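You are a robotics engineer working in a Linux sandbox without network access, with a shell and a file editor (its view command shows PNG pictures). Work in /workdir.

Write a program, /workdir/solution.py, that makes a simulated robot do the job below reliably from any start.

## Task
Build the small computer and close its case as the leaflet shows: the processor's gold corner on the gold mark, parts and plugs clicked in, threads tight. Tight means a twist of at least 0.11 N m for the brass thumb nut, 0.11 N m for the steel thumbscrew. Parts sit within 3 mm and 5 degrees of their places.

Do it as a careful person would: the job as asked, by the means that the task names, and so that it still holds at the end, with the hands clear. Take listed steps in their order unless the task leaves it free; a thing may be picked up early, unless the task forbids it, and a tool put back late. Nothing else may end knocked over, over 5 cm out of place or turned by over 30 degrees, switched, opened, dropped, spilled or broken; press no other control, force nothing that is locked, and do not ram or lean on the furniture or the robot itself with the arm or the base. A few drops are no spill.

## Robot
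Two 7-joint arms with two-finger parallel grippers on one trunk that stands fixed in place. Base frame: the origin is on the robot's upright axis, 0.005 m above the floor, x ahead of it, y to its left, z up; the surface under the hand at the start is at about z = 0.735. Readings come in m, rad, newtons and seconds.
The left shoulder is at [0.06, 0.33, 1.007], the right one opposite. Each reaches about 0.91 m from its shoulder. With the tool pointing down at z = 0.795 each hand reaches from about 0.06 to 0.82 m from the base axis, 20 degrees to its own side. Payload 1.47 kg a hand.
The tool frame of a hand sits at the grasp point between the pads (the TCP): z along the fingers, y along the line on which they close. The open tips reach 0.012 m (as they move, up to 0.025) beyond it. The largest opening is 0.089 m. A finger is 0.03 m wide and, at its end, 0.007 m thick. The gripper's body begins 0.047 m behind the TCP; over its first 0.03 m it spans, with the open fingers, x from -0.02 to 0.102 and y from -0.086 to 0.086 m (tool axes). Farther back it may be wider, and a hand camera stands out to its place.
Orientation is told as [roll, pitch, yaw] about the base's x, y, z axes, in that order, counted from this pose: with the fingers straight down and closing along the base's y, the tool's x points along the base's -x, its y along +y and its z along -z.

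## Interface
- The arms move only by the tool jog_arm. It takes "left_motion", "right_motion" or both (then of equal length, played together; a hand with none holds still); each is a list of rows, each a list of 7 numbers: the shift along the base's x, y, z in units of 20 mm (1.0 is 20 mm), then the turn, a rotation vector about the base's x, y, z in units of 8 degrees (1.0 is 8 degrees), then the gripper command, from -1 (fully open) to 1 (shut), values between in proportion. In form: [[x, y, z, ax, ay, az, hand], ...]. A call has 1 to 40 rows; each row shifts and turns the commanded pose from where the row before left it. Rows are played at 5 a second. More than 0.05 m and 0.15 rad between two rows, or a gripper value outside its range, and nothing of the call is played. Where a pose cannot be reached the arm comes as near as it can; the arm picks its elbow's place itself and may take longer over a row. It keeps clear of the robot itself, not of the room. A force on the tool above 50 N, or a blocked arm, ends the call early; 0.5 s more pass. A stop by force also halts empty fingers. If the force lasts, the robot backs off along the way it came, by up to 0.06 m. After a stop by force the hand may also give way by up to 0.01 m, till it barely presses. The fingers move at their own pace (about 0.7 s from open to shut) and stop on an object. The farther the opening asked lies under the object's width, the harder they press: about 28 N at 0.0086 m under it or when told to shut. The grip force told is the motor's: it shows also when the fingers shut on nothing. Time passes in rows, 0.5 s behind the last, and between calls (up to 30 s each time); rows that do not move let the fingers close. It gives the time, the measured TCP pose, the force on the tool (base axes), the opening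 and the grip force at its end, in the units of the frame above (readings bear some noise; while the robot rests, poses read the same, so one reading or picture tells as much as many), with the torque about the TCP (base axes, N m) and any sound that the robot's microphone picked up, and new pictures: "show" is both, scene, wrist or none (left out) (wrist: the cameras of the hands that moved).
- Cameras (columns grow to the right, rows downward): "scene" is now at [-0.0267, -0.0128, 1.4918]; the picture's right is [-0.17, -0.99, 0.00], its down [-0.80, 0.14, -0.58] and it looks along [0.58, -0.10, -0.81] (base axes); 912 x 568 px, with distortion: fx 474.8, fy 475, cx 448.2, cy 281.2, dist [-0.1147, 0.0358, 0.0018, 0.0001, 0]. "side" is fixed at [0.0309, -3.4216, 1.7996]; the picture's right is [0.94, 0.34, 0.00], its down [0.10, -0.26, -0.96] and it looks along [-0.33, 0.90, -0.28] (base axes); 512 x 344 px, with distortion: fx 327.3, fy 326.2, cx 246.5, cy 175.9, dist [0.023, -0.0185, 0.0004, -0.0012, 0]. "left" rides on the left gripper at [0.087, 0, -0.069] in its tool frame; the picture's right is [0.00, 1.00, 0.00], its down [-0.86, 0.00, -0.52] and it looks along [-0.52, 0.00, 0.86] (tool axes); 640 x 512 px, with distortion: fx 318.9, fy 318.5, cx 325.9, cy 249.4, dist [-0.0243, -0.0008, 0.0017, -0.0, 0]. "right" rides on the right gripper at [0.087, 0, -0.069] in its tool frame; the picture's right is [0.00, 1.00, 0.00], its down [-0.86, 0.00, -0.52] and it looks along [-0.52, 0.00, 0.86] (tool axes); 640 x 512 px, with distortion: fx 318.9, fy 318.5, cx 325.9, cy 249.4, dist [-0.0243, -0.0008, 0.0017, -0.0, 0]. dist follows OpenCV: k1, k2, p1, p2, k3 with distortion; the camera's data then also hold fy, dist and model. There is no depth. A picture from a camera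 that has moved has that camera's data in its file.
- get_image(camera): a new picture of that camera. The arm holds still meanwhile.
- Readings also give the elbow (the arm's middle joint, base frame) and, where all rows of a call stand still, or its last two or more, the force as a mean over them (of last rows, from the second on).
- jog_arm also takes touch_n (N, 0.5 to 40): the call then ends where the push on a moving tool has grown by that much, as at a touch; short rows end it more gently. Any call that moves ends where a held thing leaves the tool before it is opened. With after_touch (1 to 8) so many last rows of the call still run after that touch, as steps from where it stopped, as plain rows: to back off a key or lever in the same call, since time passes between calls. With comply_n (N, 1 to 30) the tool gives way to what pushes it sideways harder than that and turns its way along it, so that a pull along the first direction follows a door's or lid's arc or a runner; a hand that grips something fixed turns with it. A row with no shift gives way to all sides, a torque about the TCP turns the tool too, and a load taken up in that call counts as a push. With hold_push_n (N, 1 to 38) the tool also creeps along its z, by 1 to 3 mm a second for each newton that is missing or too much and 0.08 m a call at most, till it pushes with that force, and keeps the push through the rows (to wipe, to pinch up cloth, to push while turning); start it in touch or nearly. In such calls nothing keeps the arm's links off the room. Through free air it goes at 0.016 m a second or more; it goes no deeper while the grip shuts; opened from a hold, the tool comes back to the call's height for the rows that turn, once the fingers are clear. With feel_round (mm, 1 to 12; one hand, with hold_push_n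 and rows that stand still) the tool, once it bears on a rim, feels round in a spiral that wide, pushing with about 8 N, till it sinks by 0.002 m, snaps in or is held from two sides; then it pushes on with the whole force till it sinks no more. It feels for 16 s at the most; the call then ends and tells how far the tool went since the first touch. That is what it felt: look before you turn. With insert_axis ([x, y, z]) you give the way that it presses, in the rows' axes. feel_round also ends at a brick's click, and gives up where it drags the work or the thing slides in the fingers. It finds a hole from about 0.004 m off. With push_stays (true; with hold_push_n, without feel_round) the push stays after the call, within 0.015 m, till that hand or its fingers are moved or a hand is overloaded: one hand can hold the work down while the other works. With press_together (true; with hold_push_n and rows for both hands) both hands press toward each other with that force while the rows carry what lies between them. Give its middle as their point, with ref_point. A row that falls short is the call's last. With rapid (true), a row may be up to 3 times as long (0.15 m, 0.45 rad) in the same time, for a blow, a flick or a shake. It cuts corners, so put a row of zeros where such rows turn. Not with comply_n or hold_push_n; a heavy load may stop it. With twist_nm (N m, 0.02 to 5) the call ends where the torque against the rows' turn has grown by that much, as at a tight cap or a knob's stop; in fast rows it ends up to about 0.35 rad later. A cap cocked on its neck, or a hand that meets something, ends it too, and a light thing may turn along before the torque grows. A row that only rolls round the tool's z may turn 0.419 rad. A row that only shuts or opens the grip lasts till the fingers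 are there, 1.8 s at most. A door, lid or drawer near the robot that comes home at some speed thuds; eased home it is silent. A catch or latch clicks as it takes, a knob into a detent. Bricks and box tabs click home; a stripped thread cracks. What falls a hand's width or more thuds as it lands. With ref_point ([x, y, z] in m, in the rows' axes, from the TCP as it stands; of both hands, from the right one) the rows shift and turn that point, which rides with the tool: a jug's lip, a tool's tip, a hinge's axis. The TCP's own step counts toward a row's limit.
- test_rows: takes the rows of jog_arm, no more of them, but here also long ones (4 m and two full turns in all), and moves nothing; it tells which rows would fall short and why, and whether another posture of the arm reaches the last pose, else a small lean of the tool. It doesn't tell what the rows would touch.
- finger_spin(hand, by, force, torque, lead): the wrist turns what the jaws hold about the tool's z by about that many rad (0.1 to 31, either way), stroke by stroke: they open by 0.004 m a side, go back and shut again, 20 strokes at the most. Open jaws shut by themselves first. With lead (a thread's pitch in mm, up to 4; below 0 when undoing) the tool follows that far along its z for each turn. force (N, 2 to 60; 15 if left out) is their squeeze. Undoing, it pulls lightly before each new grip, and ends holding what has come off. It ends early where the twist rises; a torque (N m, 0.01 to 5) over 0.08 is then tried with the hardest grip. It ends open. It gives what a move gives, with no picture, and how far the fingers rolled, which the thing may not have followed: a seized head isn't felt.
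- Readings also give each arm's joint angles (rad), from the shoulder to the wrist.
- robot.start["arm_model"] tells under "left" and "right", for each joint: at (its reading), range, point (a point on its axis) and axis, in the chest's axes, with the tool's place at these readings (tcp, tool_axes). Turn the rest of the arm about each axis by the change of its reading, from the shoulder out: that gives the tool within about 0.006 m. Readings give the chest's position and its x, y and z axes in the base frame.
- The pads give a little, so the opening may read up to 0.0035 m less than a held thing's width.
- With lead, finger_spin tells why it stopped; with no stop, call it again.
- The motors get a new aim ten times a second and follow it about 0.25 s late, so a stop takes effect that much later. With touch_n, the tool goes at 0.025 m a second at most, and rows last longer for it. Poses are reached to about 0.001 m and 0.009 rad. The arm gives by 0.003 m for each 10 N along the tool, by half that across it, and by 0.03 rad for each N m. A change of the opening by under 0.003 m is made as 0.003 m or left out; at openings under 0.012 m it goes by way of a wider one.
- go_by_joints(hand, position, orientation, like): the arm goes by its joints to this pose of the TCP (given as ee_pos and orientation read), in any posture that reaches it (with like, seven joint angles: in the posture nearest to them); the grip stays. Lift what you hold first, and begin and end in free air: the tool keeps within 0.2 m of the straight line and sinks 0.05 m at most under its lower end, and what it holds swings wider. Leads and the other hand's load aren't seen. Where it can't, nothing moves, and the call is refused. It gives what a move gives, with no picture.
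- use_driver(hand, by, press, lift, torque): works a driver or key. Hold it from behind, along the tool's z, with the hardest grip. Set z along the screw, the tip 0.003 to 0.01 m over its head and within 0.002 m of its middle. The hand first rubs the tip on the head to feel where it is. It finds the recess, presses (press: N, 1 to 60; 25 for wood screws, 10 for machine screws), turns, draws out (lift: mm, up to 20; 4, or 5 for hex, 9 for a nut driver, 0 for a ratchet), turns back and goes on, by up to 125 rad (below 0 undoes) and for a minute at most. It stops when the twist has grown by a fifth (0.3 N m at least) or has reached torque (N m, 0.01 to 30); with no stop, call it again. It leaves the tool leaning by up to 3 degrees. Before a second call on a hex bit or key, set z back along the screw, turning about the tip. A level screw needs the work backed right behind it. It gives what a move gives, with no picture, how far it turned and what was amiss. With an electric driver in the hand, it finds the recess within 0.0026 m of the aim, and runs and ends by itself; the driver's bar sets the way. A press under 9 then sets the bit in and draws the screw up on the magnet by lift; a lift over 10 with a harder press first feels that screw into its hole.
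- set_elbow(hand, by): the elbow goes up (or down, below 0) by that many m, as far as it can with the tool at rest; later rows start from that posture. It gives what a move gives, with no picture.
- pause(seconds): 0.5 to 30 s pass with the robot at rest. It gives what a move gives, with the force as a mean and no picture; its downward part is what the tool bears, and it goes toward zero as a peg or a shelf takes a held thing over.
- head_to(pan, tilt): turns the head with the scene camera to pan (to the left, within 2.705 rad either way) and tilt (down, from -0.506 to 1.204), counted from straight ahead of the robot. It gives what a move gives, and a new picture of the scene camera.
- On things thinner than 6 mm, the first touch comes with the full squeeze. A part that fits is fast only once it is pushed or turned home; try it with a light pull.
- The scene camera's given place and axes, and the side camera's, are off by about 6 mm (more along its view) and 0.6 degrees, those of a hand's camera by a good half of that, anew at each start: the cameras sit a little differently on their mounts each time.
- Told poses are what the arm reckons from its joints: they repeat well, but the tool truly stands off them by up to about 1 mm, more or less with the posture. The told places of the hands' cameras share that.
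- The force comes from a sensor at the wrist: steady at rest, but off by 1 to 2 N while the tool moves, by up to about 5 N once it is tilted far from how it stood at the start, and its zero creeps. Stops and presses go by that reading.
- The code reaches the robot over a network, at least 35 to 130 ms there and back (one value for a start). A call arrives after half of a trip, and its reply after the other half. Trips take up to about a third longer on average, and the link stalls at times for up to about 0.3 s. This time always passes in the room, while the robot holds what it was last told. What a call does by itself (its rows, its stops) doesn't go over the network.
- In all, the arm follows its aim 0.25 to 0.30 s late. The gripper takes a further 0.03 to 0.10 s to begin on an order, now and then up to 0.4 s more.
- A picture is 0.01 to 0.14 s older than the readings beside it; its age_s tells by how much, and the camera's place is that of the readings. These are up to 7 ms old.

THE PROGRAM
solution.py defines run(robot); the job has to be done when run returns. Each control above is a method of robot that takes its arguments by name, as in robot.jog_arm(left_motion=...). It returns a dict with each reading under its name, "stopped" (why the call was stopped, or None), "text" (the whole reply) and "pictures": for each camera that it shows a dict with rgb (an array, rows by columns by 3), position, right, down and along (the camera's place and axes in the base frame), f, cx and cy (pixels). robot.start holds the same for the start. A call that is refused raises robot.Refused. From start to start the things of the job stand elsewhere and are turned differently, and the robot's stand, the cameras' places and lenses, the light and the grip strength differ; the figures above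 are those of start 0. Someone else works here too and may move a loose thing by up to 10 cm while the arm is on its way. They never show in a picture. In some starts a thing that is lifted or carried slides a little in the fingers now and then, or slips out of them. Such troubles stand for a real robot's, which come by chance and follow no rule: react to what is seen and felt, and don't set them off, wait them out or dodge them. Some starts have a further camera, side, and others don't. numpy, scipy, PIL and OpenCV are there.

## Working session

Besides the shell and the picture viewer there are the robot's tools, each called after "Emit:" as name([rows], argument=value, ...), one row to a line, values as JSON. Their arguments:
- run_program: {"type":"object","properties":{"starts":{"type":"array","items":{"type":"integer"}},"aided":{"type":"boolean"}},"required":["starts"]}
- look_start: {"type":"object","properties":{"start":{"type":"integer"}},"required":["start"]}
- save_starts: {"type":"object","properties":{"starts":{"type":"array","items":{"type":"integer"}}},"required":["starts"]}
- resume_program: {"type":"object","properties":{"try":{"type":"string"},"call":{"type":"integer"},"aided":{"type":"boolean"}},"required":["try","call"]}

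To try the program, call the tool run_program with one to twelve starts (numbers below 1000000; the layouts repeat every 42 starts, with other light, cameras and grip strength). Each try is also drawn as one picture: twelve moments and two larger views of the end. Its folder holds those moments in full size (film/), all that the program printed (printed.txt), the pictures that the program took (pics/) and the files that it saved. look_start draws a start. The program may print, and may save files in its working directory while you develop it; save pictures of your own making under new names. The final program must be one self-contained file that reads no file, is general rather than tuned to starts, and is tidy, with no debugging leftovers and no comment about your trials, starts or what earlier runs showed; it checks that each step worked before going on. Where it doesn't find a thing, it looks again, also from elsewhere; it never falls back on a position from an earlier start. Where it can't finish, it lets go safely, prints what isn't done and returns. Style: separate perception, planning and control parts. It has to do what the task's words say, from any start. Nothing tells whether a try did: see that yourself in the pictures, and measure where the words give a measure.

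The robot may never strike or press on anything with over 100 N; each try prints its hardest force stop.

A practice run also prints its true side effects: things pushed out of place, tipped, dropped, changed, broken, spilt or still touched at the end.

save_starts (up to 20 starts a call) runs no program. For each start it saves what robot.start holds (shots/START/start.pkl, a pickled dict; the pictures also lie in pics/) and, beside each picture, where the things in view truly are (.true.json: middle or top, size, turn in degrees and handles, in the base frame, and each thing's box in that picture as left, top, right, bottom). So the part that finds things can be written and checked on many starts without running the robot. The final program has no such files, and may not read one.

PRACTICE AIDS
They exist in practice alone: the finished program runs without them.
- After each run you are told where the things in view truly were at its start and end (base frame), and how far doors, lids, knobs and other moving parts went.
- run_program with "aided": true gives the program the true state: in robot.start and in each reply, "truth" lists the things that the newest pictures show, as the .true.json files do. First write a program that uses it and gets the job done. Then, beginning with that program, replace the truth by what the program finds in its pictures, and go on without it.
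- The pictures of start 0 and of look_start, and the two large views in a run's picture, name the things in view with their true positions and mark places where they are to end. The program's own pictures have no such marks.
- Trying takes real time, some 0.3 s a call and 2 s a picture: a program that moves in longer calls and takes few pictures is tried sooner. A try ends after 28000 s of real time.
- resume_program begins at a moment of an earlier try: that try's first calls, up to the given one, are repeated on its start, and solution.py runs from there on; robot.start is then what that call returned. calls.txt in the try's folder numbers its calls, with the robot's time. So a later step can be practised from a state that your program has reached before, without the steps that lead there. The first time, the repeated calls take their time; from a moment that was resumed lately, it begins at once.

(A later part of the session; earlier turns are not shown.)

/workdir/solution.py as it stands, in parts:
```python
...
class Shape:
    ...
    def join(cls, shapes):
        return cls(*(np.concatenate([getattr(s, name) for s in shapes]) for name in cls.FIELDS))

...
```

```bash
cd /workdir && cat src/e_detect.py src/ee_trace.py src/k_kinematics.py
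```

```text
def likeness(rgb, colour):
    """How well pixels agree with a colour (0 to 1), allowing for shade and a colour cast."""
    apart = np.log((np.asarray(rgb, np.float32) + 15) / (np.asarray(colour, np.float32) + 15))
    shade = apart @ LUMA
    leeway = (0.04 + 0.4 * np.var(np.log(np.add(colour, 15)), -1)).astype(np.float32)
    return np.exp(-((apart * apart) @ LUMA - shade * shade) / leeway - ((shade + 0.15) / 0.75) ** 2)


def kinship(rgb, shape):
    """How much more pixels look like a shape than like the bench."""
    return np.max([likeness(rgb, colour) for colour in np.unique(shape.colour[shape.hard], axis=0)], 0) - likeness(rgb, BENCH_BLUE)


def colour_agreement(placed, views, scenery):
    """How well the pictures show a placed shape's colours where it should be in sight."""
    points, solids = placed.inner_points(80)
    agreement = [np.zeros(1)]
    for view in views:
        index, pixels = Shape.join([placed, scenery, view.blinds]).cast(view.eye, unit(points - view.eye))[1], view.project(points)
        seen = view.shows(pixels) & (index >= 0) & (index < len(placed))
        if seen.any():
            agreement.append(likeness(view.sample(pixels[None, seen])[0], placed.colour[index[seen]]))
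    return np.concatenate(agreement).mean()


def clearest_views(views, placed, scenery, count=4):
    """The views that show the most of a placed shape."""
    corners = placed.bounds().corners()
    points = 0.6 * corners + 0.4 * corners.mean(0)

    def worth(view):
        depth = np.linalg.norm(points - view.eye, axis=1)
        free = Shape.join([scenery, view.blinds]).cast(view.eye, unit(points - view.eye))[0] > depth - 0.01
        return np.mean(free * view.shows(view.project(points))) ** 2 / (depth.mean() + 0.1)

    ranked = sorted(((worth(view), i) for i, view in enumerate(views)), reverse=True)
    return [views[i] for value, i in ranked[:count] if value > 0]


def silhouette(view, placed):
    """The pixels that a placed shape covers, with a narrow margin."""
    covered = np.zeros(view.rgb.shape[:2], np.uint8)
    for corners in placed.corners().reshape(-1, 8, 3):
        if np.mean(apply(inverse(view.T), corners)[:, 2]) > 0.012:
            cv2.fillConvexPoly(covered, cv2.convexHull(view.project(corners).astype(np.int32)), 1)
    return cv2.dilate(covered, None) > 0


def edge_tensor(rgb):
    """For each pixel: the strength of the edge there (0 to 1), and the doubled direction across it."""
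    logs = np.log(rgb.astype(np.float32) + 15)
    dx, dy = (cv2.Sobel(logs, cv2.CV_32F, *order, scale=1 / 8) for order in ((1, 0), (0, 1)))
    xx, yy, xy = (cv2.GaussianBlur(product @ LUMA, (0, 0), 0.6) for product in (dx * dx, dy * dy, dx * dy))
    return np.array([xx + yy, xx - yy, 2 * xy]) / (xx + yy + 0.06 ** 2)


def colour_spots(shape, radius, grid, views, hiding, count):
    """The points of an even, level grid at which a round patch with edges and a shape's colours stands out most from the bench."""
    sums = np.zeros((3, *grid.shape[:2]))
    for view in views:
        pixels = view.project(grid).astype(np.float32)
        seen = cv2.remap(np.uint8(~silhouette(view, Shape.join([view.blinds, hiding]))), pixels, None, cv2.INTER_NEAREST) > 0
        rgb, edges = (cv2.remap(image, pixels, None, cv2.INTER_LINEAR)[seen] for image in (view.rgb, edge_tensor(view.rgb)[0]))
        sums[:, seen] += unit(view.eye - grid[seen])[:, 2] ** 8 * [np.ones_like(edges), kinship(rgb, shape) + 0.7 * edges, edges]
    cells = radius / np.linalg.norm(grid[0, 1] - grid[0, 0])
    seen, value, edges = sums / (sums[0] + 1e-6) * (sums[0] > 1e-4)
    around = ndimage.uniform_filter(value, int(6 * cells)) / (ndimage.uniform_filter(seen, int(6 * cells)) + 1e-6)
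    score = np.prod([ndimage.gaussian_filter(sign, 0.6 * cells, mode="constant") for sign in ((value - around) * seen, edges)], 0)
    is_peak = (score == ndimage.maximum_filter(score, int(3 * cells))) & (score > 0.01)
    log("  spots", [((p[:2] * 1e3).astype(int).tolist(), round(s, 2)) for s, p in sorted(zip(score[is_peak], grid[is_peak]), key=lambda a: -a[0])[:count]])  #DEV
    return grid[is_peak][np.argsort(-score[is_peak])[:count]]


def edge_field(rgb, shape, blur):
    """For each pixel: the doubled direction across the edge there, and the way toward a shape's colours."""
    directions = np.dstack([*edge_tensor(rgb)[1:], *np.gradient(4 * kinship(rgb, shape))[::-1]]).astype(np.float32)
    return cv2.GaussianBlur(directions, (0, 0), blur) - cv2.GaussianBlur(directions, (0, 0), 4 * blur)


def sweep(shape, guess, reach, leeway, views, scenery, trace=None):
    """The best score and pose among all level shifts (up to reach) and turns (up to leeway degrees) of a shape."""
    placed = shape.at(guess)
    middle, radius = placed.bounds().centre[0], np.linalg.norm(placed.bounds().half[0, :2])
    chosen = clearest_views(views, placed, scenery, 4 if radius > 0.1 else 2)
    pixel = min((np.linalg.norm(view.eye - middle) / view.K[0, 0] for view in chosen), default=MM)
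    step = max(1.5 * pixel, reach / 25, min(radius / 15, 0.003))
    ticks = np.linspace(-reach, reach, 1 + 2 * int(np.ceil(reach / step)))
    offsets, placed = np.array([(x, y, 0) for x in ticks for y in ticks]), placed[placed.radius > radius / 25]
    fields, best = [], (0.0, guess)
    for view in chosen:
        around = np.maximum(view.project(middle + Shape.CORNERS * (placed.bounds().radius[0] + reach + 5 * step)), 0).astype(int)
        window = np.s_[around[:, 1].min():around[:, 1].max() + 9, around[:, 0].min():around[:, 0].max() + 9]
        fields.append(np.zeros((*view.rgb.shape[:2], 4), np.float32))
        fields[-1][window] = edge_field(view.rgb[window], shape, 0.4 * step / pixel)
    for heading in np.arange(15 - leeway, leeway, 30) * DEG:
        turned = shift(*middle) @ turn(Z * heading) @ shift(*-middle)
        edges = [Edges(view, placed.at(turned), scenery, 2 + 0.15 * radius / pixel) for view in chosen]
        edges = [(e, field) for e, field in zip(edges, fields) if len(e.points)]
        count = int(np.ceil(30 * DEG * radius / step / 1.2))
        for angle in ((np.arange(count) + 0.5) / count - 0.5) * 30 * DEG:
            further, score = shift(*middle) @ turn(Z * angle) @ shift(*-middle), np.zeros(len(offsets))
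            for e, field in edges:
                pixels = e.view.project(offsets[:, None] + apply(further, e.points)).astype(np.float32)
                across = np.arctan2(e.normal[:, 1], e.normal[:, 0]) - angle
                expected = np.c_[e.weight * np.cos(2 * across), e.weight * np.sin(2 * across),
                                 e.inward * np.cos(across), e.inward * np.sin(across)].astype(np.float32)
                score += cv2.remap(field, pixels, None, cv2.INTER_LINEAR).reshape(len(offsets), -1) @ expected.ravel()
            score /= 20 + sum(e.weight.sum() for e, _ in edges)
            T = further @ turned @ guess
            if trace:
                score *= 1 + trace.presence(T, offsets[:, None])
            if score.max() > best[0]:
                best = score.max(), shift(*offsets[score.argmax()]) @ T
    return sweep(shape, best[1], 0.025, 15, views, scenery) if reach > 0.08 else best


def fan_likeness(T, view, scenery):
    """How well a view shows the fan's four struts and its seven twisted blades where a pose has them."""
    eye = apply(inverse(T), view.eye) / MM - 30 * Z
    side = np.sign(eye[0])
    angle, radius = np.meshgrid(np.linspace(0, 2 * np.pi, 112, endpoint=False), np.arange(14.5, 27, 1.5))
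    face = np.dstack([np.full_like(angle, 12.5 * side), radius * np.cos(angle), radius * np.sin(angle)])
    points = apply(T, (face + 30 * Z) * MM)
    solid = Shape.join([FAN.at(T), scenery, view.blinds]).cast(view.eye, unit(points - view.eye).reshape(-1, 3))[1].reshape(angle.shape)
    seen = (solid > 0) & (solid < len(FAN)) & view.shows(view.project(points))
    x, y, z = (eye + np.multiply.outer((np.linspace(-9, 7.5, 12) - eye[0]) / (12.5 * side - eye[0]), face - eye)).transpose(3, 1, 2, 0)
    out = np.hypot(y, z) - 20
    clear = seen & (out.min(2) > -7) & (np.abs(face[..., 1:]).min(2) > 3.5)
    if clear.sum() < 50:
        return 0.0
    red, _, blue = np.log(view.sample(view.project(points)) + 15).transpose(2, 0, 1)
    struts = np.mean(((red - ndimage.uniform_filter1d(red, 16, axis=1, mode="wrap") - 0.3) * seen)[:, ::28]) * side
    swirl = np.unwrap(np.arctan2(z, y)) / DEG - 1.4 - (2.37 - 0.059 * out + 0.024 * x) * x + (1.11 + 0.168 * out) * out
    on_blade = np.any((np.diff(swirl // (360 / 7)) != 0) & (out[..., 1:] < 7.2), 2)[clear]
    tint = (blue - red)[clear] - (blue - red)[clear].mean()
    return unit(eye)[0] ** 2 * (struts + on_blade @ np.tanh(tint / (tint.std() + 0.01)) / seen.size)


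def surface_colours(shape, T, places, view, scenery):
    """The logarithms of the colours at some places (mm) on a shape, weighted by nearness; zeros unless the view shows them all."""
    points = apply(T, np.array(places) * MM)
    depth, pixels = np.linalg.norm(points - view.eye, axis=1), view.project(points)
    free = Shape.join([shape.at(T), scenery, view.blinds]).cast(view.eye, unit(points - view.eye))[0] > depth - 0.002
    return np.log(view.sample(pixels[None])[0] + 15) / depth.mean() if np.all(free & view.shows(pixels)) else 0 * points


def gold_likeness(T, view, scenery):
    """How much yellower than the rest of the processor's lid a view is where a pose has its gold corner."""
    red, green, blue = surface_colours(PROCESSOR, T, [(-16, 16, 4.8), (-13, 16, 4.8), (-16, 13, 4.8), (0, 15, 4.8)], view, scenery).T
    yellow = (red + green) / 2 - blue
    return max(0, yellow[:3].mean() - yellow[3] - 0.4)


def edge_likeness(shape, T, view, scenery):
    """How many more of a shape's edges than by chance a view shows where a pose has them."""
    fit = fit_shape(shape, T, freedom(T, 0.5, 0.5), [view], scenery, 3, 0)
    return fit.count * (fit.support - 0.28)


def contact_likeness(T, view, scenery):
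    """How well a view shows a memory module's strip of contacts, and the dark notch in it, where a pose has them."""
    red = surface_colours(MEMORY, T, [(x, 0, 2.2) for x in (6.5, 7.7, 8.9, -6.5, -7.7, -8.9)], view, scenery)[:, 0]
    return red[3:].min() - red[:3].min() + 0.1 * edge_likeness(MEMORY, T, view, scenery)


@dataclass
class Markings:
    """The ways round that a part's outline does not tell apart, how a view is scored for each, and what a missing click counts."""
    ways: list
    likeness: Callable
    doubt: float = 0.0


MARKINGS = {FAN: Markings(FAN_TURNS, fan_likeness, 0.2), PROCESSOR: Markings(turns(4), gold_likeness),
            MEMORY: Markings([face @ side for face in turns(2, X, 21) for side in turns(2)], contact_likeness, 5),
            COOLER: Markings(turns(4)[:2], functools.partial(edge_likeness, COOLER)),
            HEAT_SINK: Markings([face @ side for face in turns(2, X, 9.85) for side in turns(4)[:2]],
                                functools.partial(edge_likeness, HEAT_SINK))}
def changes(view, earlier, level, alike):
    """How clearly (0 to 1) each pixel differs from an earlier view from the same station; mere shade counts only as far as `alike`."""
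    points = view.eye * (1, 1, 0) + [(x, y, level) for x in (-0.15, 0.15) for y in (-0.2, 0.2)]
    warp = cv2.findHomography(earlier.project(points), view.project(points))[0]
    old = cv2.warpPerspective(earlier.rgb, warp, view.rgb.shape[1::-1], borderMode=cv2.BORDER_REPLICATE)
    new, old = (np.log(cv2.GaussianBlur(rgb.astype(np.float32), (0, 0), 0.8) + 30) for rgb in (view.rgb, old))
    old += np.median(new - old, (0, 1))
    apart = cv2.medianBlur(new - np.clip(new, cv2.erode(old, None), cv2.dilate(old, None)), 3)
    shade = apart @ LUMA
    return 1 - np.exp(-np.sum((apart - shade[..., None]) ** 2, 2) / 0.06 ** 2 - (0.2 + alike) * (shade / 0.18) ** 2)


class Trace:
    """For each cell of the space over the bench: how much the changes in the views speak for (1) or against (-1) a lost part there."""
    CELL, LAYERS = 0.003, 55

    def __init__(self, part, former, pairs, bench, scenery):
        self.part, self.points = part, part.shape.inner_points(60)[0]
        corners = bench.corners()
        self.origin = np.r_[corners.min(0)[:2], corners[:, 2].max()]
        tops = np.zeros(self.cells(corners).max(0)[:2], np.float32)
        for cells in sorted(self.cells(scenery.corners()).reshape(-1, 8, 3), key=lambda cells: cells[:, 2].max()):
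            cv2.fillConvexPoly(tops, cv2.convexHull(cells[:, 1::-1].astype(np.int32)), float(cells[:, 2].max()))
        self.ground = self.origin[2] + self.CELL * cv2.erode(tops, np.ones((5, 5)))
        middles = self.origin + self.CELL * (np.dstack([*np.indices(tops.shape), 0 * tops]) + 0.5)
        self.volume, count = np.zeros((*tops.shape, self.LAYERS), np.float32), np.zeros((*tops.shape, self.LAYERS), np.uint8)
        for view, old in pairs:
            alike = kinship(view.rgb, part.shape).clip(0, 1)
            changed = changes(view, old, self.origin[2], alike)
            present = np.where(silhouette(view, part.shape.at(former)), np.maximum(1 - changed, 0.6 * alike), changed)
            hidden = silhouette(view, Shape.join([view.blinds, old.blinds]))[::3, ::3]
            for layer in reversed(range(self.LAYERS)):
                pixels = view.project(middles + layer * self.CELL * Z)
                shown = np.nonzero(view.shows(pixels))
                columns, rows = pixels[shown].round().astype(int).T
                seen, solid = ~hidden[rows // 3, columns // 3], tops[shown] > layer
                self.volume[(*shown, layer)] += seen * (2 * present[rows, columns] - 1)
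                count[(*shown, layer)] += seen
                hidden[rows[solid] // 3, columns[solid] // 3] = True
        self.volume /= count + np.float32(0.5)

    def cells(self, points):
        return ((points - self.origin) / self.CELL).astype(int)

    def look_up(self, table, points):
        return table.flat[np.ravel_multi_index(np.moveaxis(self.cells(points), -1, 0)[:table.ndim], table.shape, "clip")]

    def presence(self, T, offset=0):
        """How well the part fills the trace at a pose and an offset from it; either may be an array of them."""
        return self.look_up(self.volume, apply(T, self.points) + offset).mean(-1)

    def spots(self):
        """The places on the bench over which the trace is strongest."""
        blur = 0.5 * np.median(self.part.bounds.half) / self.CELL
        strength = functools.reduce(np.maximum, (cv2.GaussianBlur(layer.T.clip(0, 1) ** 2, (0, 0), blur) for layer in self.volume.T))
        is_peak = (strength == ndimage.maximum_filter(strength, int(2.5 * self.part.size / self.CELL))) & (strength > 0.02 + 0.4 * strength.max())
        cells = np.argwhere(is_peak)[np.argsort(-strength[is_peak])[:3]]
        log("  trace", [(((self.origin[:2] + self.CELL * cell) * 1e3).astype(int).tolist(), round(float(strength[tuple(cell)]), 2)) for cell in cells])  #DEV
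        return [self.origin + self.CELL * np.r_[cell + 0.5, 0] for cell in cells]

    def placement(self, spot, attitude, play):
        """How well the part fills the trace near a spot, on or over the ground and within some play of an attitude, and its pose then."""
        random, corners = np.random.default_rng(0), self.part.shape[self.part.shape.hard].corners()
        spreads, best = np.r_[0.4 * self.part.size * np.ones(2), 0.02, play, play, np.pi], np.r_[spot[:2], np.zeros(4)][None]
        for share, count in ((1, 1000), (0.3, 400), (0.1, 200)):
            options = np.vstack([best, np.repeat(best, count // len(best), 0) + share * spreads * random.normal(size=(count, 6))])
            poses = np.tile(np.eye(4), (len(options), 1, 1))
            poses[:, :3, :3], poses[:, :2, 3] = Rotation.from_euler("xyz", options[:, 3:]).as_matrix(), options[:, :2]
            poses, hover = poses @ attitude, options[:, 2].clip(0, None)
            points = apply(poses, self.points)
            foot = np.max(self.look_up(self.ground, points) - points[..., 2], 1) + points[..., 2].min(1)
            poses[:, 2, 3] += foot + hover - apply(poses, corners)[..., 2].min(1)
            scores = self.presence(poses) - 2 * hover
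            best, spreads[5] = options[np.argsort(-scores)[:10]], 0.5
        T = poses[scores.argmax()]
        return scores.max() * np.linalg.det(np.cov(apply(T, self.points)[:, :2].T)) ** 0.25, T

    def flat_poses(self):
        """Poses in which the part may lie: on each of its faces at each spot."""
        return [self.placement(spot, T, 0)[1] for spot in self.spots for T in self.part.rests]

    def tipped_poses(self):
        """The likeliest poses among all that the part can take."""
        options = [self.placement(spot, T, 10 * DEG) for T in self.part.rests + self.part.leanings() for spot in self.spots]
        return [T for _, T in sorted(options, key=lambda option: -option[0])[:16]]
# ======================================================================================
# Planning: postures, paths, grasps and viewpoints
# ======================================================================================

TIGHTEST_FOLD = 2.85  # of the elbow: beyond it the wrist meets the arm's own foot
JOINT_STIFFNESS = np.array((1200, 1200, 800, 800, 800, 640, 640))
TOOL_GIVE = np.diag((0.17 * MM, 0.17 * MM, 0.3 * MM, 0.028, 0.028, 0.028))


class Kinematics:
    """Closed-form kinematics of one arm, built from the model that the robot tells."""

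    def __init__(self, model, chest):
        self.at = np.array(model["at"])
        self.low, self.high = np.array(model["range"]).T
        self.high[3] = TIGHTEST_FOLD
        self.points = apply(chest, model["point"])
        self.axes = unit(np.array(model["axis"]) @ chest[:3, :3].T)
        tool_axes = Rotation.from_matrix(np.array(model["tool_axes"]).T).as_matrix()
        self.tool = chest @ pose(tool_axes, model["tcp"])
        shoulder, upper, elbow, wrist, flange = self.points[[0, 2, 3, 4, 6]]
        hinge, ahead, across = self.axes[3], self.axes[4] * np.sign(self.axes[4] @ (wrist - elbow)), self.axes[5]
        balls = [(2, elbow, 0.06), (4, wrist, 0.055), (1, shoulder - 0.07 * self.axes[1], 0.065),
                 (2, (shoulder + upper) / 2, 0.065), (3, elbow + 0.095 * hinge, 0.06),
                 (3, wrist - 0.27 * ahead + 0.07 * hinge, 0.055), (4, wrist + 0.035 * across, 0.055),
                 (4, wrist - 0.085 * ahead + 0.035 * across, 0.05), (5, wrist - 0.02 * across, 0.055),
                 (5, flange - self.axes[6] * ((flange - wrist) @ self.axes[6]), 0.055), (5, flange, 0.05)]
        balls += [(3, wrist - back * ahead, 0.055) for back in (0.12, 0.18, 0.25)]
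        self.ball_links, self.ball_places, self.ball_radii = (np.array(column) for column in zip(*balls))
        self.shoulder = shoulder

    def forward(self, joints):
        """Tool poses and the places of the balls that stand for the arm, for an array of postures."""
        angles = np.atleast_2d(joints) - self.at
        T, places = np.eye(4), np.zeros((len(angles), len(self.ball_links), 3))
        for link, (axis, point, angle) in enumerate(zip(self.axes, self.points, angles.T)):
            step = np.tile(np.eye(4), (len(angles), 1, 1))
            step[:, :3, :3] = axis_rotations(axis, angle)
            step[:, :3, 3] = point - step[:, :3, :3] @ point
            T = T @ step
            places[:, self.ball_links == link] = apply(T, self.ball_places[self.ball_links == link])
        return T @ self.tool, places

    def give(self, joints):
        """How far the tool is shifted and turned by each newton that pushes on it."""
        T, *nudged = self.forward(joints + 1e-4 * np.eye(8, 7, -1))[0]
        J = np.array([step_between(T, other) for other in nudged]).T / 1e-4
        return (J / JOINT_STIFFNESS @ J.T + TOOL_GIVE)[:, :3]

    @staticmethod
    def _two_turns(first, second, v, w, branch):
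        """Angles a, b with rot(first, a) rot(second, b) v = w for square axes (NaN if none)."""
        along_first, along_second = w @ first, v @ second
        with np.errstate(invalid="ignore"):
            across = branch * np.sqrt(np.sum(v * v, -1) - along_first ** 2 - along_second ** 2 + 1e-9)
        middle = np.outer(along_first, first) + np.outer(along_second, second) \
            + np.outer(across, np.cross(first, second))
        return angle_about(first, middle, w), angle_about(second, v, middle)

    def postures(self, T, count=150):
        """All postures within the joints' ranges that reach T, sampled along the last joint."""
        S, E, W, F = self.points[[0, 3, 4, 6]]
        a = self.axes
        t7 = np.tile(np.linspace(self.low[6], self.high[6], count) - self.at[6], 4)
        wrist_branch, shoulder_branch = np.repeat([[1, 1, -1, -1], [1, -1, 1, -1]], count, axis=1)
        G = T @ inverse(self.tool)
        R6 = G[:3, :3] @ axis_rotations(a[6], -t7)
        reach = S - apply(G, F) - R6 @ (W - F)
        upper, fore = np.linalg.norm(S - E), np.linalg.norm(W - E)
        bend = angle_about(a[3], S - E, W - E)
        with np.errstate(invalid="ignore"):
            t4 = np.sign(bend) * np.arccos((upper ** 2 + fore ** 2 - np.sum(reach ** 2, 1)) / (2 * upper * fore)) - bend
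        t5, t6 = self._two_turns(a[4], a[5], np.einsum("nji,nj->ni", R6, reach),
                                 axis_rotations(a[3], -t4) @ (S - E) + E - W, wrist_branch)
        R3 = R6 @ axis_rotations(a[5], -t6) @ axis_rotations(a[4], -t5) @ axis_rotations(a[3], -t4)
        t1, t2 = self._two_turns(a[0], a[1], np.tile(a[2], (len(t7), 1)), R3 @ a[2], shoulder_branch)
        t3 = angle_about(a[2], a[1], axis_rotations(a[1], -t2) @ axis_rotations(a[0], -t1) @ R3 @ a[1])
        middle = (self.low + self.high) / 2
        joints = middle + wrap(np.stack([t1, t2, t3, t4, t5, t6, t7], 1) + self.at - middle)
        return joints[self.margin(joints) > 0]

    def margin(self, joints):
        """How far each posture is from the nearest end of a joint's range."""
        return np.minimum(joints - self.low, self.high - joints).min(-1)

    def swivel(self, places):
        """How far the elbow is swung from straight up, about the line from shoulder to wrist."""
        elbow, line = places[:, 0] - self.shoulder, unit(places[:, 1] - self.shoulder)
        side = unit(np.cross(Z, line))
        return np.arctan2(np.sum(elbow * side, 1), np.sum(elbow * np.cross(line, side), 1))
```

```bash
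cd /workdir && cat > dev/wrap.py <<'P'
"""Wraps lines over 120 columns; the syntax tree must stay the same."""
import ast, io, re, textwrap, tokenize
WIDTH = 120
RANK = {'for': 0, ',': 0.5, 'if': 1, 'else': 1.2, 'or': 1.4, 'and': 1.6, '+': 2.6, '-': 2.6, '*': 3.6, '@': 4, '/': 4}

def scan(text):
    stack, rows, prev = [], {}, None
    for t in tokenize.generate_tokens(io.StringIO(text).readline):
        if t.type in (tokenize.NL, tokenize.NEWLINE, tokenize.INDENT, tokenize.DEDENT, tokenize.ENDMARKER): continue
        rows.setdefault(t.start[0], []).append((t, prev, list(stack)))
        if t.type == tokenize.OP and t.string in '([{': stack.append(t)
        if t.type == tokenize.OP and t.string in ')]}': stack.pop()
        prev = t
        rows[t.start[0], 'open'] = list(stack)
    return rows

def docstring(line):
    pad = line[:len(line) - len(line.lstrip())]; body = line.strip()[3:-3]
    first, *rest = re.split(r'(?<=[.]) (?=[A-Z`])', body, 1)
    if rest and len(pad + first) + 3 <= WIDTH:
        return [pad + '"""' + first, '', *textwrap.wrap(rest[0], WIDTH, initial_indent=pad, subsequent_indent=pad), pad + '"""']
    return [*textwrap.wrap(body, WIDTH - 8, initial_indent=pad + '"""', subsequent_indent=pad), pad + '"""']

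def split(line, tokens, still_open):
    best, in_target = None, set()
    for t, prev, stack in tokens:
        if not stack or t.start[1] == tokens[0][0].start[1]: continue
        key = stack[-1].start
        if t.string in ('for', 'lambda'): in_target.add(key)
        if t.string in ('in', ':'): in_target.discard(key)
        kind = ',' if prev.string == ',' and key not in in_target else t.string
        if kind == ',' and prev.string != ',': continue
        if kind not in RANK or t.type == tokenize.COMMENT: continue
        if kind in '+-*' and kind != ',' and t.start == prev.end: continue
        if kind in '+-*' and kind != ',' and line[t.end[1]] != ' ': continue
        if any(b.start[0] == t.start[0] and b.start[1] >= t.start[1] for b in still_open): continue
        head, tail = line[:t.start[1]].rstrip(), ' ' * stack[-1].end[1] + line[t.start[1]:]
        if len(head) > WIDTH: continue
        cost = 3 * len(stack) + RANK[kind] + 20 * (len(tail) > WIDTH) + abs(len(head) - len(tail)) / 60
        if stack[-1].string == '[' and kind == ',' and len(tail.strip()) < 25: cost += 5
        if best is None or cost < best[0]: best = cost, [head, tail]
    return best

def bracket(line):
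    m = re.match(r'(\s*(?:return|if|elif|while) )(.*?)(:?)$', line) or re.match(r'(\s*[\w., ]+ [+*-]?= )(.*)()$', line)
    return m and m[1] + '(' + m[2] + ')' + m[3]

def wrap(text):
    tree, skip = ast.parse(text), set()
    while True:
        lines, rows, done = text.split('\n'), scan(text), False
        for i in reversed(range(len(lines))):
            line = lines[i]
            if len(line) <= WIDTH or line in skip: continue
            tokens, new = rows.get(i + 1, []), None
            if line.strip().startswith('"""'): new = docstring(line)
            elif tokens and tokens[-1][0].type == tokenize.COMMENT and not tokens[0][2]:
                c = tokens[-1][0]; new = [' ' * tokens[0][0].start[1] + c.string, line[:c.start[1]].rstrip()]
            elif tokens:
                options = [split(line, tokens, rows[i + 1, 'open'])]
                other = not tokens[0][2] and not rows[i + 1, 'open'] and not line.endswith('\\') and bracket(line)
                if other:
                    found = split(other, scan(other + '\n')[1], [])
                    options.append(found and (found[0] - 2.2, found[1]))
                options = [o for o in options if o]
                new = min(options)[1] if options else None
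            if new and max(map(len, new)) < len(line): lines[i:i + 1] = new; done = True
            else: skip.add(line)
        text = '\n'.join(lines)
        if not done: break
    def plain(tree):
        for node in ast.walk(tree):
            if isinstance(node, ast.Constant) and isinstance(node.value, str) and len(node.value) > 80: node.value = ' '.join(node.value.split())
        return ast.dump(tree)
    assert plain(tree) == plain(ast.parse(text))
    for line in skip: print('LONG', line)
    return text
P
python3 - <<'P'
import sys; sys.path.insert(0,'/workdir/dev')
import wrap, difflib
t=open('/workdir/solution.py').read(); w=wrap.wrap(t); open('/tmp/w.py','w').write(w)
print(len(t.split('\n')),len(w.split('\n')))
P
diff solution.py /tmp/w.py | grep '^>' | cut -c3- | head -230
```

```text
LONG         return all([self.find_near(thing, [self.case.T @ shift(x, y) for x in xs], leeway, views) for thing, xs, y, leeway in (
2831 3038
        return (np.einsum("nij,nkj->nki", self.R, self.half[:, None] * self.CORNERS) + self.centre[:, None]).reshape(-1,
                                                                                                                     3)
        beyond = np.array([np.abs(points @ axis - np.sum(self.centre.T * axis, 0)) - half
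                           for axis, half in zip(self.R.T, self.half.T)])
            along = [(np.arange(n) + 0.5) / n * 2 - 1 if n else np.zeros(0)
                     for n in (2 * half / step + 0.3).astype(int)]
            return np.where(is_round[:, None], np.hypot(parts[..., 0], parts[..., 1]),
                            parts[..., :2].sum(2)) + parts[..., 2]
    board = (box((-102, 110), (-61, 164.8), (14.4, BOARD_TOP), BOARD_GREEN)
             + box(span(-3, 48), span(54, 48), (16, 21.7), WHITE))
    board += (well(span(-60, 32.8), span(130, 32.8), (16, 20.3), 1.9, BLACK)
              + box(span(-60, 22), span(130, 22), (16, 17), STEEL)
              + well(span(22, 50.8), span(-49, 9.8), (16, 23.4), 1.7, WHITE)
              + well(span(-60, 14.6), span(-50, 5.4), (16, 23), 1.5, RED)
              + well(span(60, 36.4), span(151, 3), (16, 24.3), 2.2, WHITE)
              + well(span(60, 22.4), span(111, 3), (16, 24.3), 2.2, WHITE))
    return Shape.of(box(44, (-277, 33), (0, 4), GREY),
                    box(30, (-272, -97), (4, TRAY_TOP), GREY), box(29, 29, (4, 16), GREY),
        solids += (box((-54, 48), span(y, 8), (4, 13), GREY, sharp=False)
                   + box((-54, -45), span(y, 8), (4, 25), GREY, sharp=False))
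                    box((50.6, 51.6), (-16, 2), (8, 76), STEEL),
                    box((32.6, 50.6), (-13.8, -0.8), (16, 56), port_colour),
DISK_RACK = Shape.of(box(116, 90, (0, 4), GREY),
                     *(well(span(x, 8), span(0, 71.2), (4, 29.4), 2.7, GREY) for x in (-40, 0, 40)))
COOLER = Shape.of(box(58, 57, (3, 25.5), ZINC), box(58, 58, (25.5, 39.8), BLACK),
                  box(36, 36, (0, 3), ORANGE, sharp=False),
                  box(106, 16, (1.5, 3.2), STEEL), spot(44, 0, 3.2, 5),
                  spot(-44, 0, 3.2, 5), spot(0, 0, 39.8, 22, DARK))
HEAT_SINK = Shape.of(box(32, 32, (0, 4), COPPER),
                     *(box(32, span(y, 1.4), (4, 19.7), COPPER) for y in np.linspace(-15.3, 15.3, 8)))
    """A pose of the tool in a part's frame, the part's width between the pads, and the side that the tool
    slants in from.
    """
    return [grip for along, cost in ways
            for grip in pinch(tips + (8 + 3 * cost) * Z + 8 * along, along, closing, width, cost, slant)]
                home=("case", berth), berth=berth,
                meeting=shift_mm(*meeting) @ turn(X * -55 * DEG), detour=detour, **ways_to_hold)
    processor = Part("processor", PROCESSOR, (upright, overturned),
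                     seat=shift_mm(-2.8, 54, 21.7), depth=3.2 * MM, drop=4 * MM,
                     grips=pinch((0, 0, 1.1), -Z, Y, 38) + pinch((0, 0, 1.1), -Z, X, 38)
                     + pinch((11, 0, 6.2), -bearing(180, 20), Y, 38, 3)
                     + [grip for z in (2, 3.5) for azimuth in (45, 135)
                        for grip in pinch((0, 0, z), -Z, bearing(azimuth), 55.5, z)],
    cooler = Part("cooler", COOLER, (upright, overturned, (90, 0)),
                  seat=shift_mm(-3, 53.8, 27), depth=12.2 * MM, twins=turns(2),
    nuts = [Part(f"{name} thumb nut", NUT, ((0, 82.7), overturned),
                 seat=shift_mm(x, y, 29.7), depth=10.9 * MM, rest=5 * MM, pitch=0.7,
                 twins=turns(12),
                 grips=pinch((0, 0, 39.5), -Z, Y, 18) + pinch((6.5, 0, 43), -bearing(180, 15), Y, 18, 1),
                 spare_grips=pinch((3, 0, 18), X, Y, 8)
                 + pinch((2.5, 0, 2), bearing(0, 97.3), Y, 8, 0.3) + pinch((5, 0, 52), X, Y, 18, 0.3))
    cell = Part("clock cell", CELL, ((0, 90),), seat=shift_mm(-86, 77, 15.5),
                depth=8.2 * MM, rest=3.5 * MM, most=27, twins=turns(2),
    sink = Part("heat sink", HEAT_SINK, (upright, overturned, (90, 0), (0, 90)),
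                seat=shift_mm(-60, 130, 17), depth=3.3 * MM, rest=1.5 * MM,
                grips=[grip for aside in (0, 12) for way in (Y, X)
                       for grip in pinch(8 * Z + aside * np.cross(way, Z), -Z, way, 32, aside / 6)])
    memory = [Part(f"{name} memory module", MEMORY, (*on_sides, overturned),
                   seat=shift_mm(-2.9, y + 0.25, 15.3), depth=18.2 * MM, rest=3.7 * MM,
    cards = [Part(name, shape, ((90, -8.7), (-90, -0.7), (0, 90)),
                  seat=shift_mm(62, y, 16), depth=8.3 * MM, rest=1.5 * MM,
             for name, shape, y,
             place in (("sound card", SOUND_CARD, 111, -60), ("network card", NETWORK_CARD, 151, -14))]
    fan = Part("case fan", FAN, ((0, -90), upright), seat=shift_mm(99.7, 28, 50),
               depth=24 * MM, rest=1.5 * MM, standoff=8 * MM,
               spare_grips=[Grip(way @ grip.T, grip.width) for way in FAN_TURNS
                            for grip in pinch((-2, 0, 24), -X, Y, 60)],
                  spare_grips=pinch((31, 3.3, 14.6), Y, Z, 29.3)
                  + pinch((33, 1.8, 14.6), unit(Y + 0.14 * X), Z, 29.3, 2.5))]
    disks = [Part(f"{name} disk", DISK, ((0, 90),), seat=shift_mm(x, y, 11.8),
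                  depth=36.2 * MM, rest=1.5 * MM, twins=turns(2),
                  grips=top_pinch(78 * Z, X, 7), presses=pinch((0, 0, 100), -Z, Y, 0),
                  home=("disk holder", shift_mm(place, 0, 5)))
    screws = [Part(f"{name} thumbscrew", SCREW, ((0, 90), (0, 59), overturned),
                   seat=shift_mm(x, y, 115), depth=8.3 * MM, rest=3.9 * MM,
                   grips=[grip for x, z, lean, cost in ((0, 13.5, 0, 0), (0, 17.3, 0, 0.2), (0, 18.5, 0, 0.8),
                                                        (6.5, 18, 26, 1), (6.5, 20.5, 26, 1.5))
        self.K = np.array([[picture["f"], 0, picture["cx"]],
                           [0, picture.get("fy", picture["f"]), picture["cy"]], [0, 0, 1]])
        blank = dict(zip(("right", "down", "along", "position"), T[:3].T),
                     rgb=np.zeros((512, 640, 3), np.uint8), f=320, cx=320, cy=256)
        return cv2.remap(smooth, (pixels - low).astype(np.float32), None,
                         cv2.INTER_LINEAR, borderMode=cv2.BORDER_REPLICATE)
        # it may mirror the dark hand
        self.mirroring = np.all(world.colour[self.owners] == NICKEL, 1) & (depth[keep] < 0.17)
        return (self.support * (0.3 + self.colour) * (1 + 0.7 * self.presence)
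                * min(1, self.count / 80) * 0.85 ** self.doubts)
    return np.max([likeness(rgb, colour) for colour in np.unique(shape.colour[shape.hard], axis=0)],
                  0) - likeness(rgb, BENCH_BLUE)
        index, pixels = (Shape.join([placed, scenery, view.blinds]).cast(view.eye, unit(points - view.eye))[1],
                         view.project(points))
    """The points of an even, level grid at which a round patch with edges and a shape's colours stands out most
    from the bench.
    """
        seen = cv2.remap(np.uint8(~silhouette(view, Shape.join([view.blinds, hiding]))),
                         pixels, None, cv2.INTER_NEAREST) > 0
        rgb, edges = (cv2.remap(image, pixels, None, cv2.INTER_LINEAR)[seen]
                      for image in (view.rgb, edge_tensor(view.rgb)[0]))
        sums[:, seen] += unit(view.eye - grid[seen])[:, 2] ** 8 * [np.ones_like(edges),
                                                                   kinship(rgb, shape) + 0.7 * edges, edges]
    score = np.prod([ndimage.gaussian_filter(sign, 0.6 * cells, mode="constant")
                     for sign in ((value - around) * seen, edges)], 0)
        around = np.maximum(view.project(middle + Shape.CORNERS * (placed.bounds().radius[0] + reach + 5 * step)),
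                            0).astype(int)
    solid = Shape.join([FAN.at(T), scenery,
                        view.blinds]).cast(view.eye, unit(points - view.eye).reshape(-1, 3))[1].reshape(angle.shape)
    x, y, z = (eye + np.multiply.outer((np.linspace(-9, 7.5, 12) - eye[0]) / (12.5 * side - eye[0]),
                                       face - eye)).transpose(3, 1, 2, 0)
    """The logarithms of the colours at some places (mm) on a shape, weighted by nearness; zeros unless the view
    shows them all.
    """
    red, green, blue = surface_colours(PROCESSOR, T, [(-16, 16, 4.8), (-13, 16, 4.8), (-16, 13, 4.8), (0, 15, 4.8)],
                                       view, scenery).T
    """The ways round that a part's outline does not tell apart, how a view is scored for each, and what a
    missing click counts.
    """
    """How clearly (0 to 1) each pixel differs from an earlier view from the same station; mere shade counts
    only as far as `alike`.
    """
    """For each cell of the space over the bench: how much the changes in the views speak for (1) or against
    (-1) a lost part there.
    """
        self.volume, count = (np.zeros((*tops.shape, self.LAYERS), np.float32),
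                              np.zeros((*tops.shape, self.LAYERS), np.uint8))
        return table.flat[np.ravel_multi_index(np.moveaxis(self.cells(points), -1, 0)[:table.ndim],
                                               table.shape, "clip")]
        strength = functools.reduce(np.maximum, (cv2.GaussianBlur(layer.T.clip(0, 1) ** 2, (0, 0), blur)
                                                 for layer in self.volume.T))
        is_peak = (strength == ndimage.maximum_filter(strength,
                                                      int(2.5 * self.part.size / self.CELL))) & (strength > 0.02
                                                                                                 + 0.4 * strength.max())
        """How well the part fills the trace near a spot, on or over the ground and within some play of an
        attitude, and its pose then.
        """
        spreads, best = (np.r_[0.4 * self.part.size * np.ones(2), 0.02, play, play, np.pi],
                         np.r_[spot[:2], np.zeros(4)][None])
            options = np.vstack([best, np.repeat(best, count // len(best), 0)
                                 + share * spreads * random.normal(size=(count, 6))])
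        options = [self.placement(spot, T, 10 * DEG)
                   for T in self.part.rests + self.part.leanings() for spot in self.spots]
        return Shape.join([FLOOR]
                          + [thing.placed for thing in self.things if thing.T is not None and thing not in without])
            return Shape.join([TRUNK, *walls, Shape.of(box((150, 2000), 3000, (0, 900), GREY),
                                                       box((720, 2000), 3000, (0, 1010), GREY))])
        return Shape.join(boxes + [thing.bulk.at(thing.T)
                                   for thing in self.things[1:] if thing.T is not None and thing not in without
        shape = Shape.join([self.scenery(part, self.bench),
                            Shape.join([BENCH, WALLS]).at(self.bench.T @ shift_mm(z=-1))])
        fit = fit_shape(CASE, T, freedom(T, (7, 7, 9), (0.3, 0.3, 2)),
                        clearest_views(views, CASE.at(T), ground, 1), ground, 5, 2)
        fits = [fit_shape(CASE, self.case.T, freedom(self.case.T, shifts, turns), [view], ground, 5, 2)
                for view in views]
        fit.doubts = (sum(gap(T, fit.T)[0] < 0.006 for T in thing.misses)
                      + 5 * buried + 3 * self.lacks_support(thing, fit.T))
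        """The fit of the case in each view.

        If the widest view hardly shows it in its place, it is first looked for round that.
        """
            fits = [fit_shape(shape, self.case.T, freedom(self.case.T, 1.3, 0.18), [view], scenery, 5)
                    for view in views]
        """Fits a thing near where it is thought to be, or further off if it is not there; tells its support, or
        0 if it is not seen.
        """
        """Whether a held part's outline shows.

        The cell mirrors its surroundings, and the black plug is lost in the dark at its socket.
        """
        """Fits a part between the pads of a hand.

        If two views hardly show it there, it may have swung or slid far between them.
        """
        """Adds what the views show of a part's markings to the evidence on its way round, and takes the
        likeliest way.
        """
        """Gives a part a pose that may count its ways round otherwise.

        The evidence on them holds on if it has hardly moved.
        """
        found = sorted((sweep(shape, T, reach, leeway, views, scenery, trace) for T in guesses),
                       key=lambda hit: -hit[0])
                free = freedom(T, (play, play, height), (tilt, tilt, 1.5 + 0.1 / thing.size),
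                               shift(*apply(T, thing.middle)))
        """Finds a large thing within some 14 cm of a guess, by a finer search if need be; tells whether it was
        found.
        """
            (self.hood, (-0.08, 0.04, 0.16), -0.43, 90), (self.leaflet, (0.22,), 0.33,
                                                          15), (self.tray, (-0.17,), 0.11, 15),
        """The places on the bench that have a part's colours; for a plug, the places on the power supply that
        its lead reaches.
        """
            return apply(self.case.T, [(part.berth[0, 3] + x, y, SUPPLY_TOP * MM)
                                       for x in (-0.02, 0, 0.02) for y in (-0.145, -0.12, -0.095)])
        return colour_spots(part.shape, np.median(part.bounds.half), grid,
                            views, hiding, 10 if part.pitch else 6) - height * Z
        """Finds a part in its holder, where its trace is, or else lying or leaning on the bench; tells the
        merit of the best fit.
        """
# rad that a loaded tool may stray from the shortest turn; beyond that the robot picks a way of its own
LOADED_SWAY = 0.07
        self.hand_balls = (HAND_BALLS if load is None
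                           else np.vstack([HAND_BALLS, np.c_[load.corners(), np.full(8, 0.005)]]))
            room[:, arm:] = np.minimum(room[:, arm:], np.linalg.norm(places[:, arm:] - self.kinematics.shoulder
                                                                     + depth * Z, axis=2) - radius)
        if (tips[:, 2].min() > tips[[0, -1], 2].min() - 0.04
            and gap(tools[7], halfway(tools[0], tools[-1]))[1] <= self.most_sway
            for offset in (*np.outer((0, 0.04, 0.08, 0.16), Z), -0.1 * T[:3, 2],
                           0.04 * Z + 0.14 * inward, 0.22 * Z + 0.12 * inward):
        """Postures to pass through on the way from one to another, if any.

        The trail by which the arm came may lead out again.
        """
        nodes = np.array([start, end, *trail,
                          *(joints for joints in self.stopovers(start, end) if self.room(joints).min() > 0.015)])
        return (self.route_among(nodes) or roundabout
                and self.route_among(np.vstack([nodes, self.scattered(start, end)])))
              + [grip for lean in (33, 43)
                 for grip in pinch(-5 * bearing(0, 90 + lean), -bearing(0, lean), X, 0, lean / 60)])
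        return all(gripper_shape(min(opening, WIDEST)).at(nudge @ T).clearance(scenery, 0.002) > 0.2 * MM
                   for T in poses)
    return (min(width + min(slacks[-1], MM + 0.65 * slacks[-1]), WIDEST),
            0.15 * (7 - len(slacks)) ** 2 + 0.5 * blocked ** 2)
        # not across a lead
        closings = [way for way in closings if abs(way @ up) < 0.55 and (part.meeting is None or abs(way[2]) < 0.5)]
        top, along = (centre + up * (0.999 - shape[[i]].cast(centre + up, -up[None])[0]),
                      R[:, half.argmax()] * half.max())
            (near, _, facing_near), (far, _, facing_far) = (shape.cast(place + side * closing, -side * closing[None])
                                                            for side in (1, -1))
                found[tuple(np.r_[middle * 400, np.abs(closing) * 20,
                                  closing @ up * 20].round())] = middle, closing, 2 - near[0] - far[0]
    scenery = scenery[np.linalg.norm(scenery.centre - part.T[:3, 3], axis=1) < scenery.radius
```

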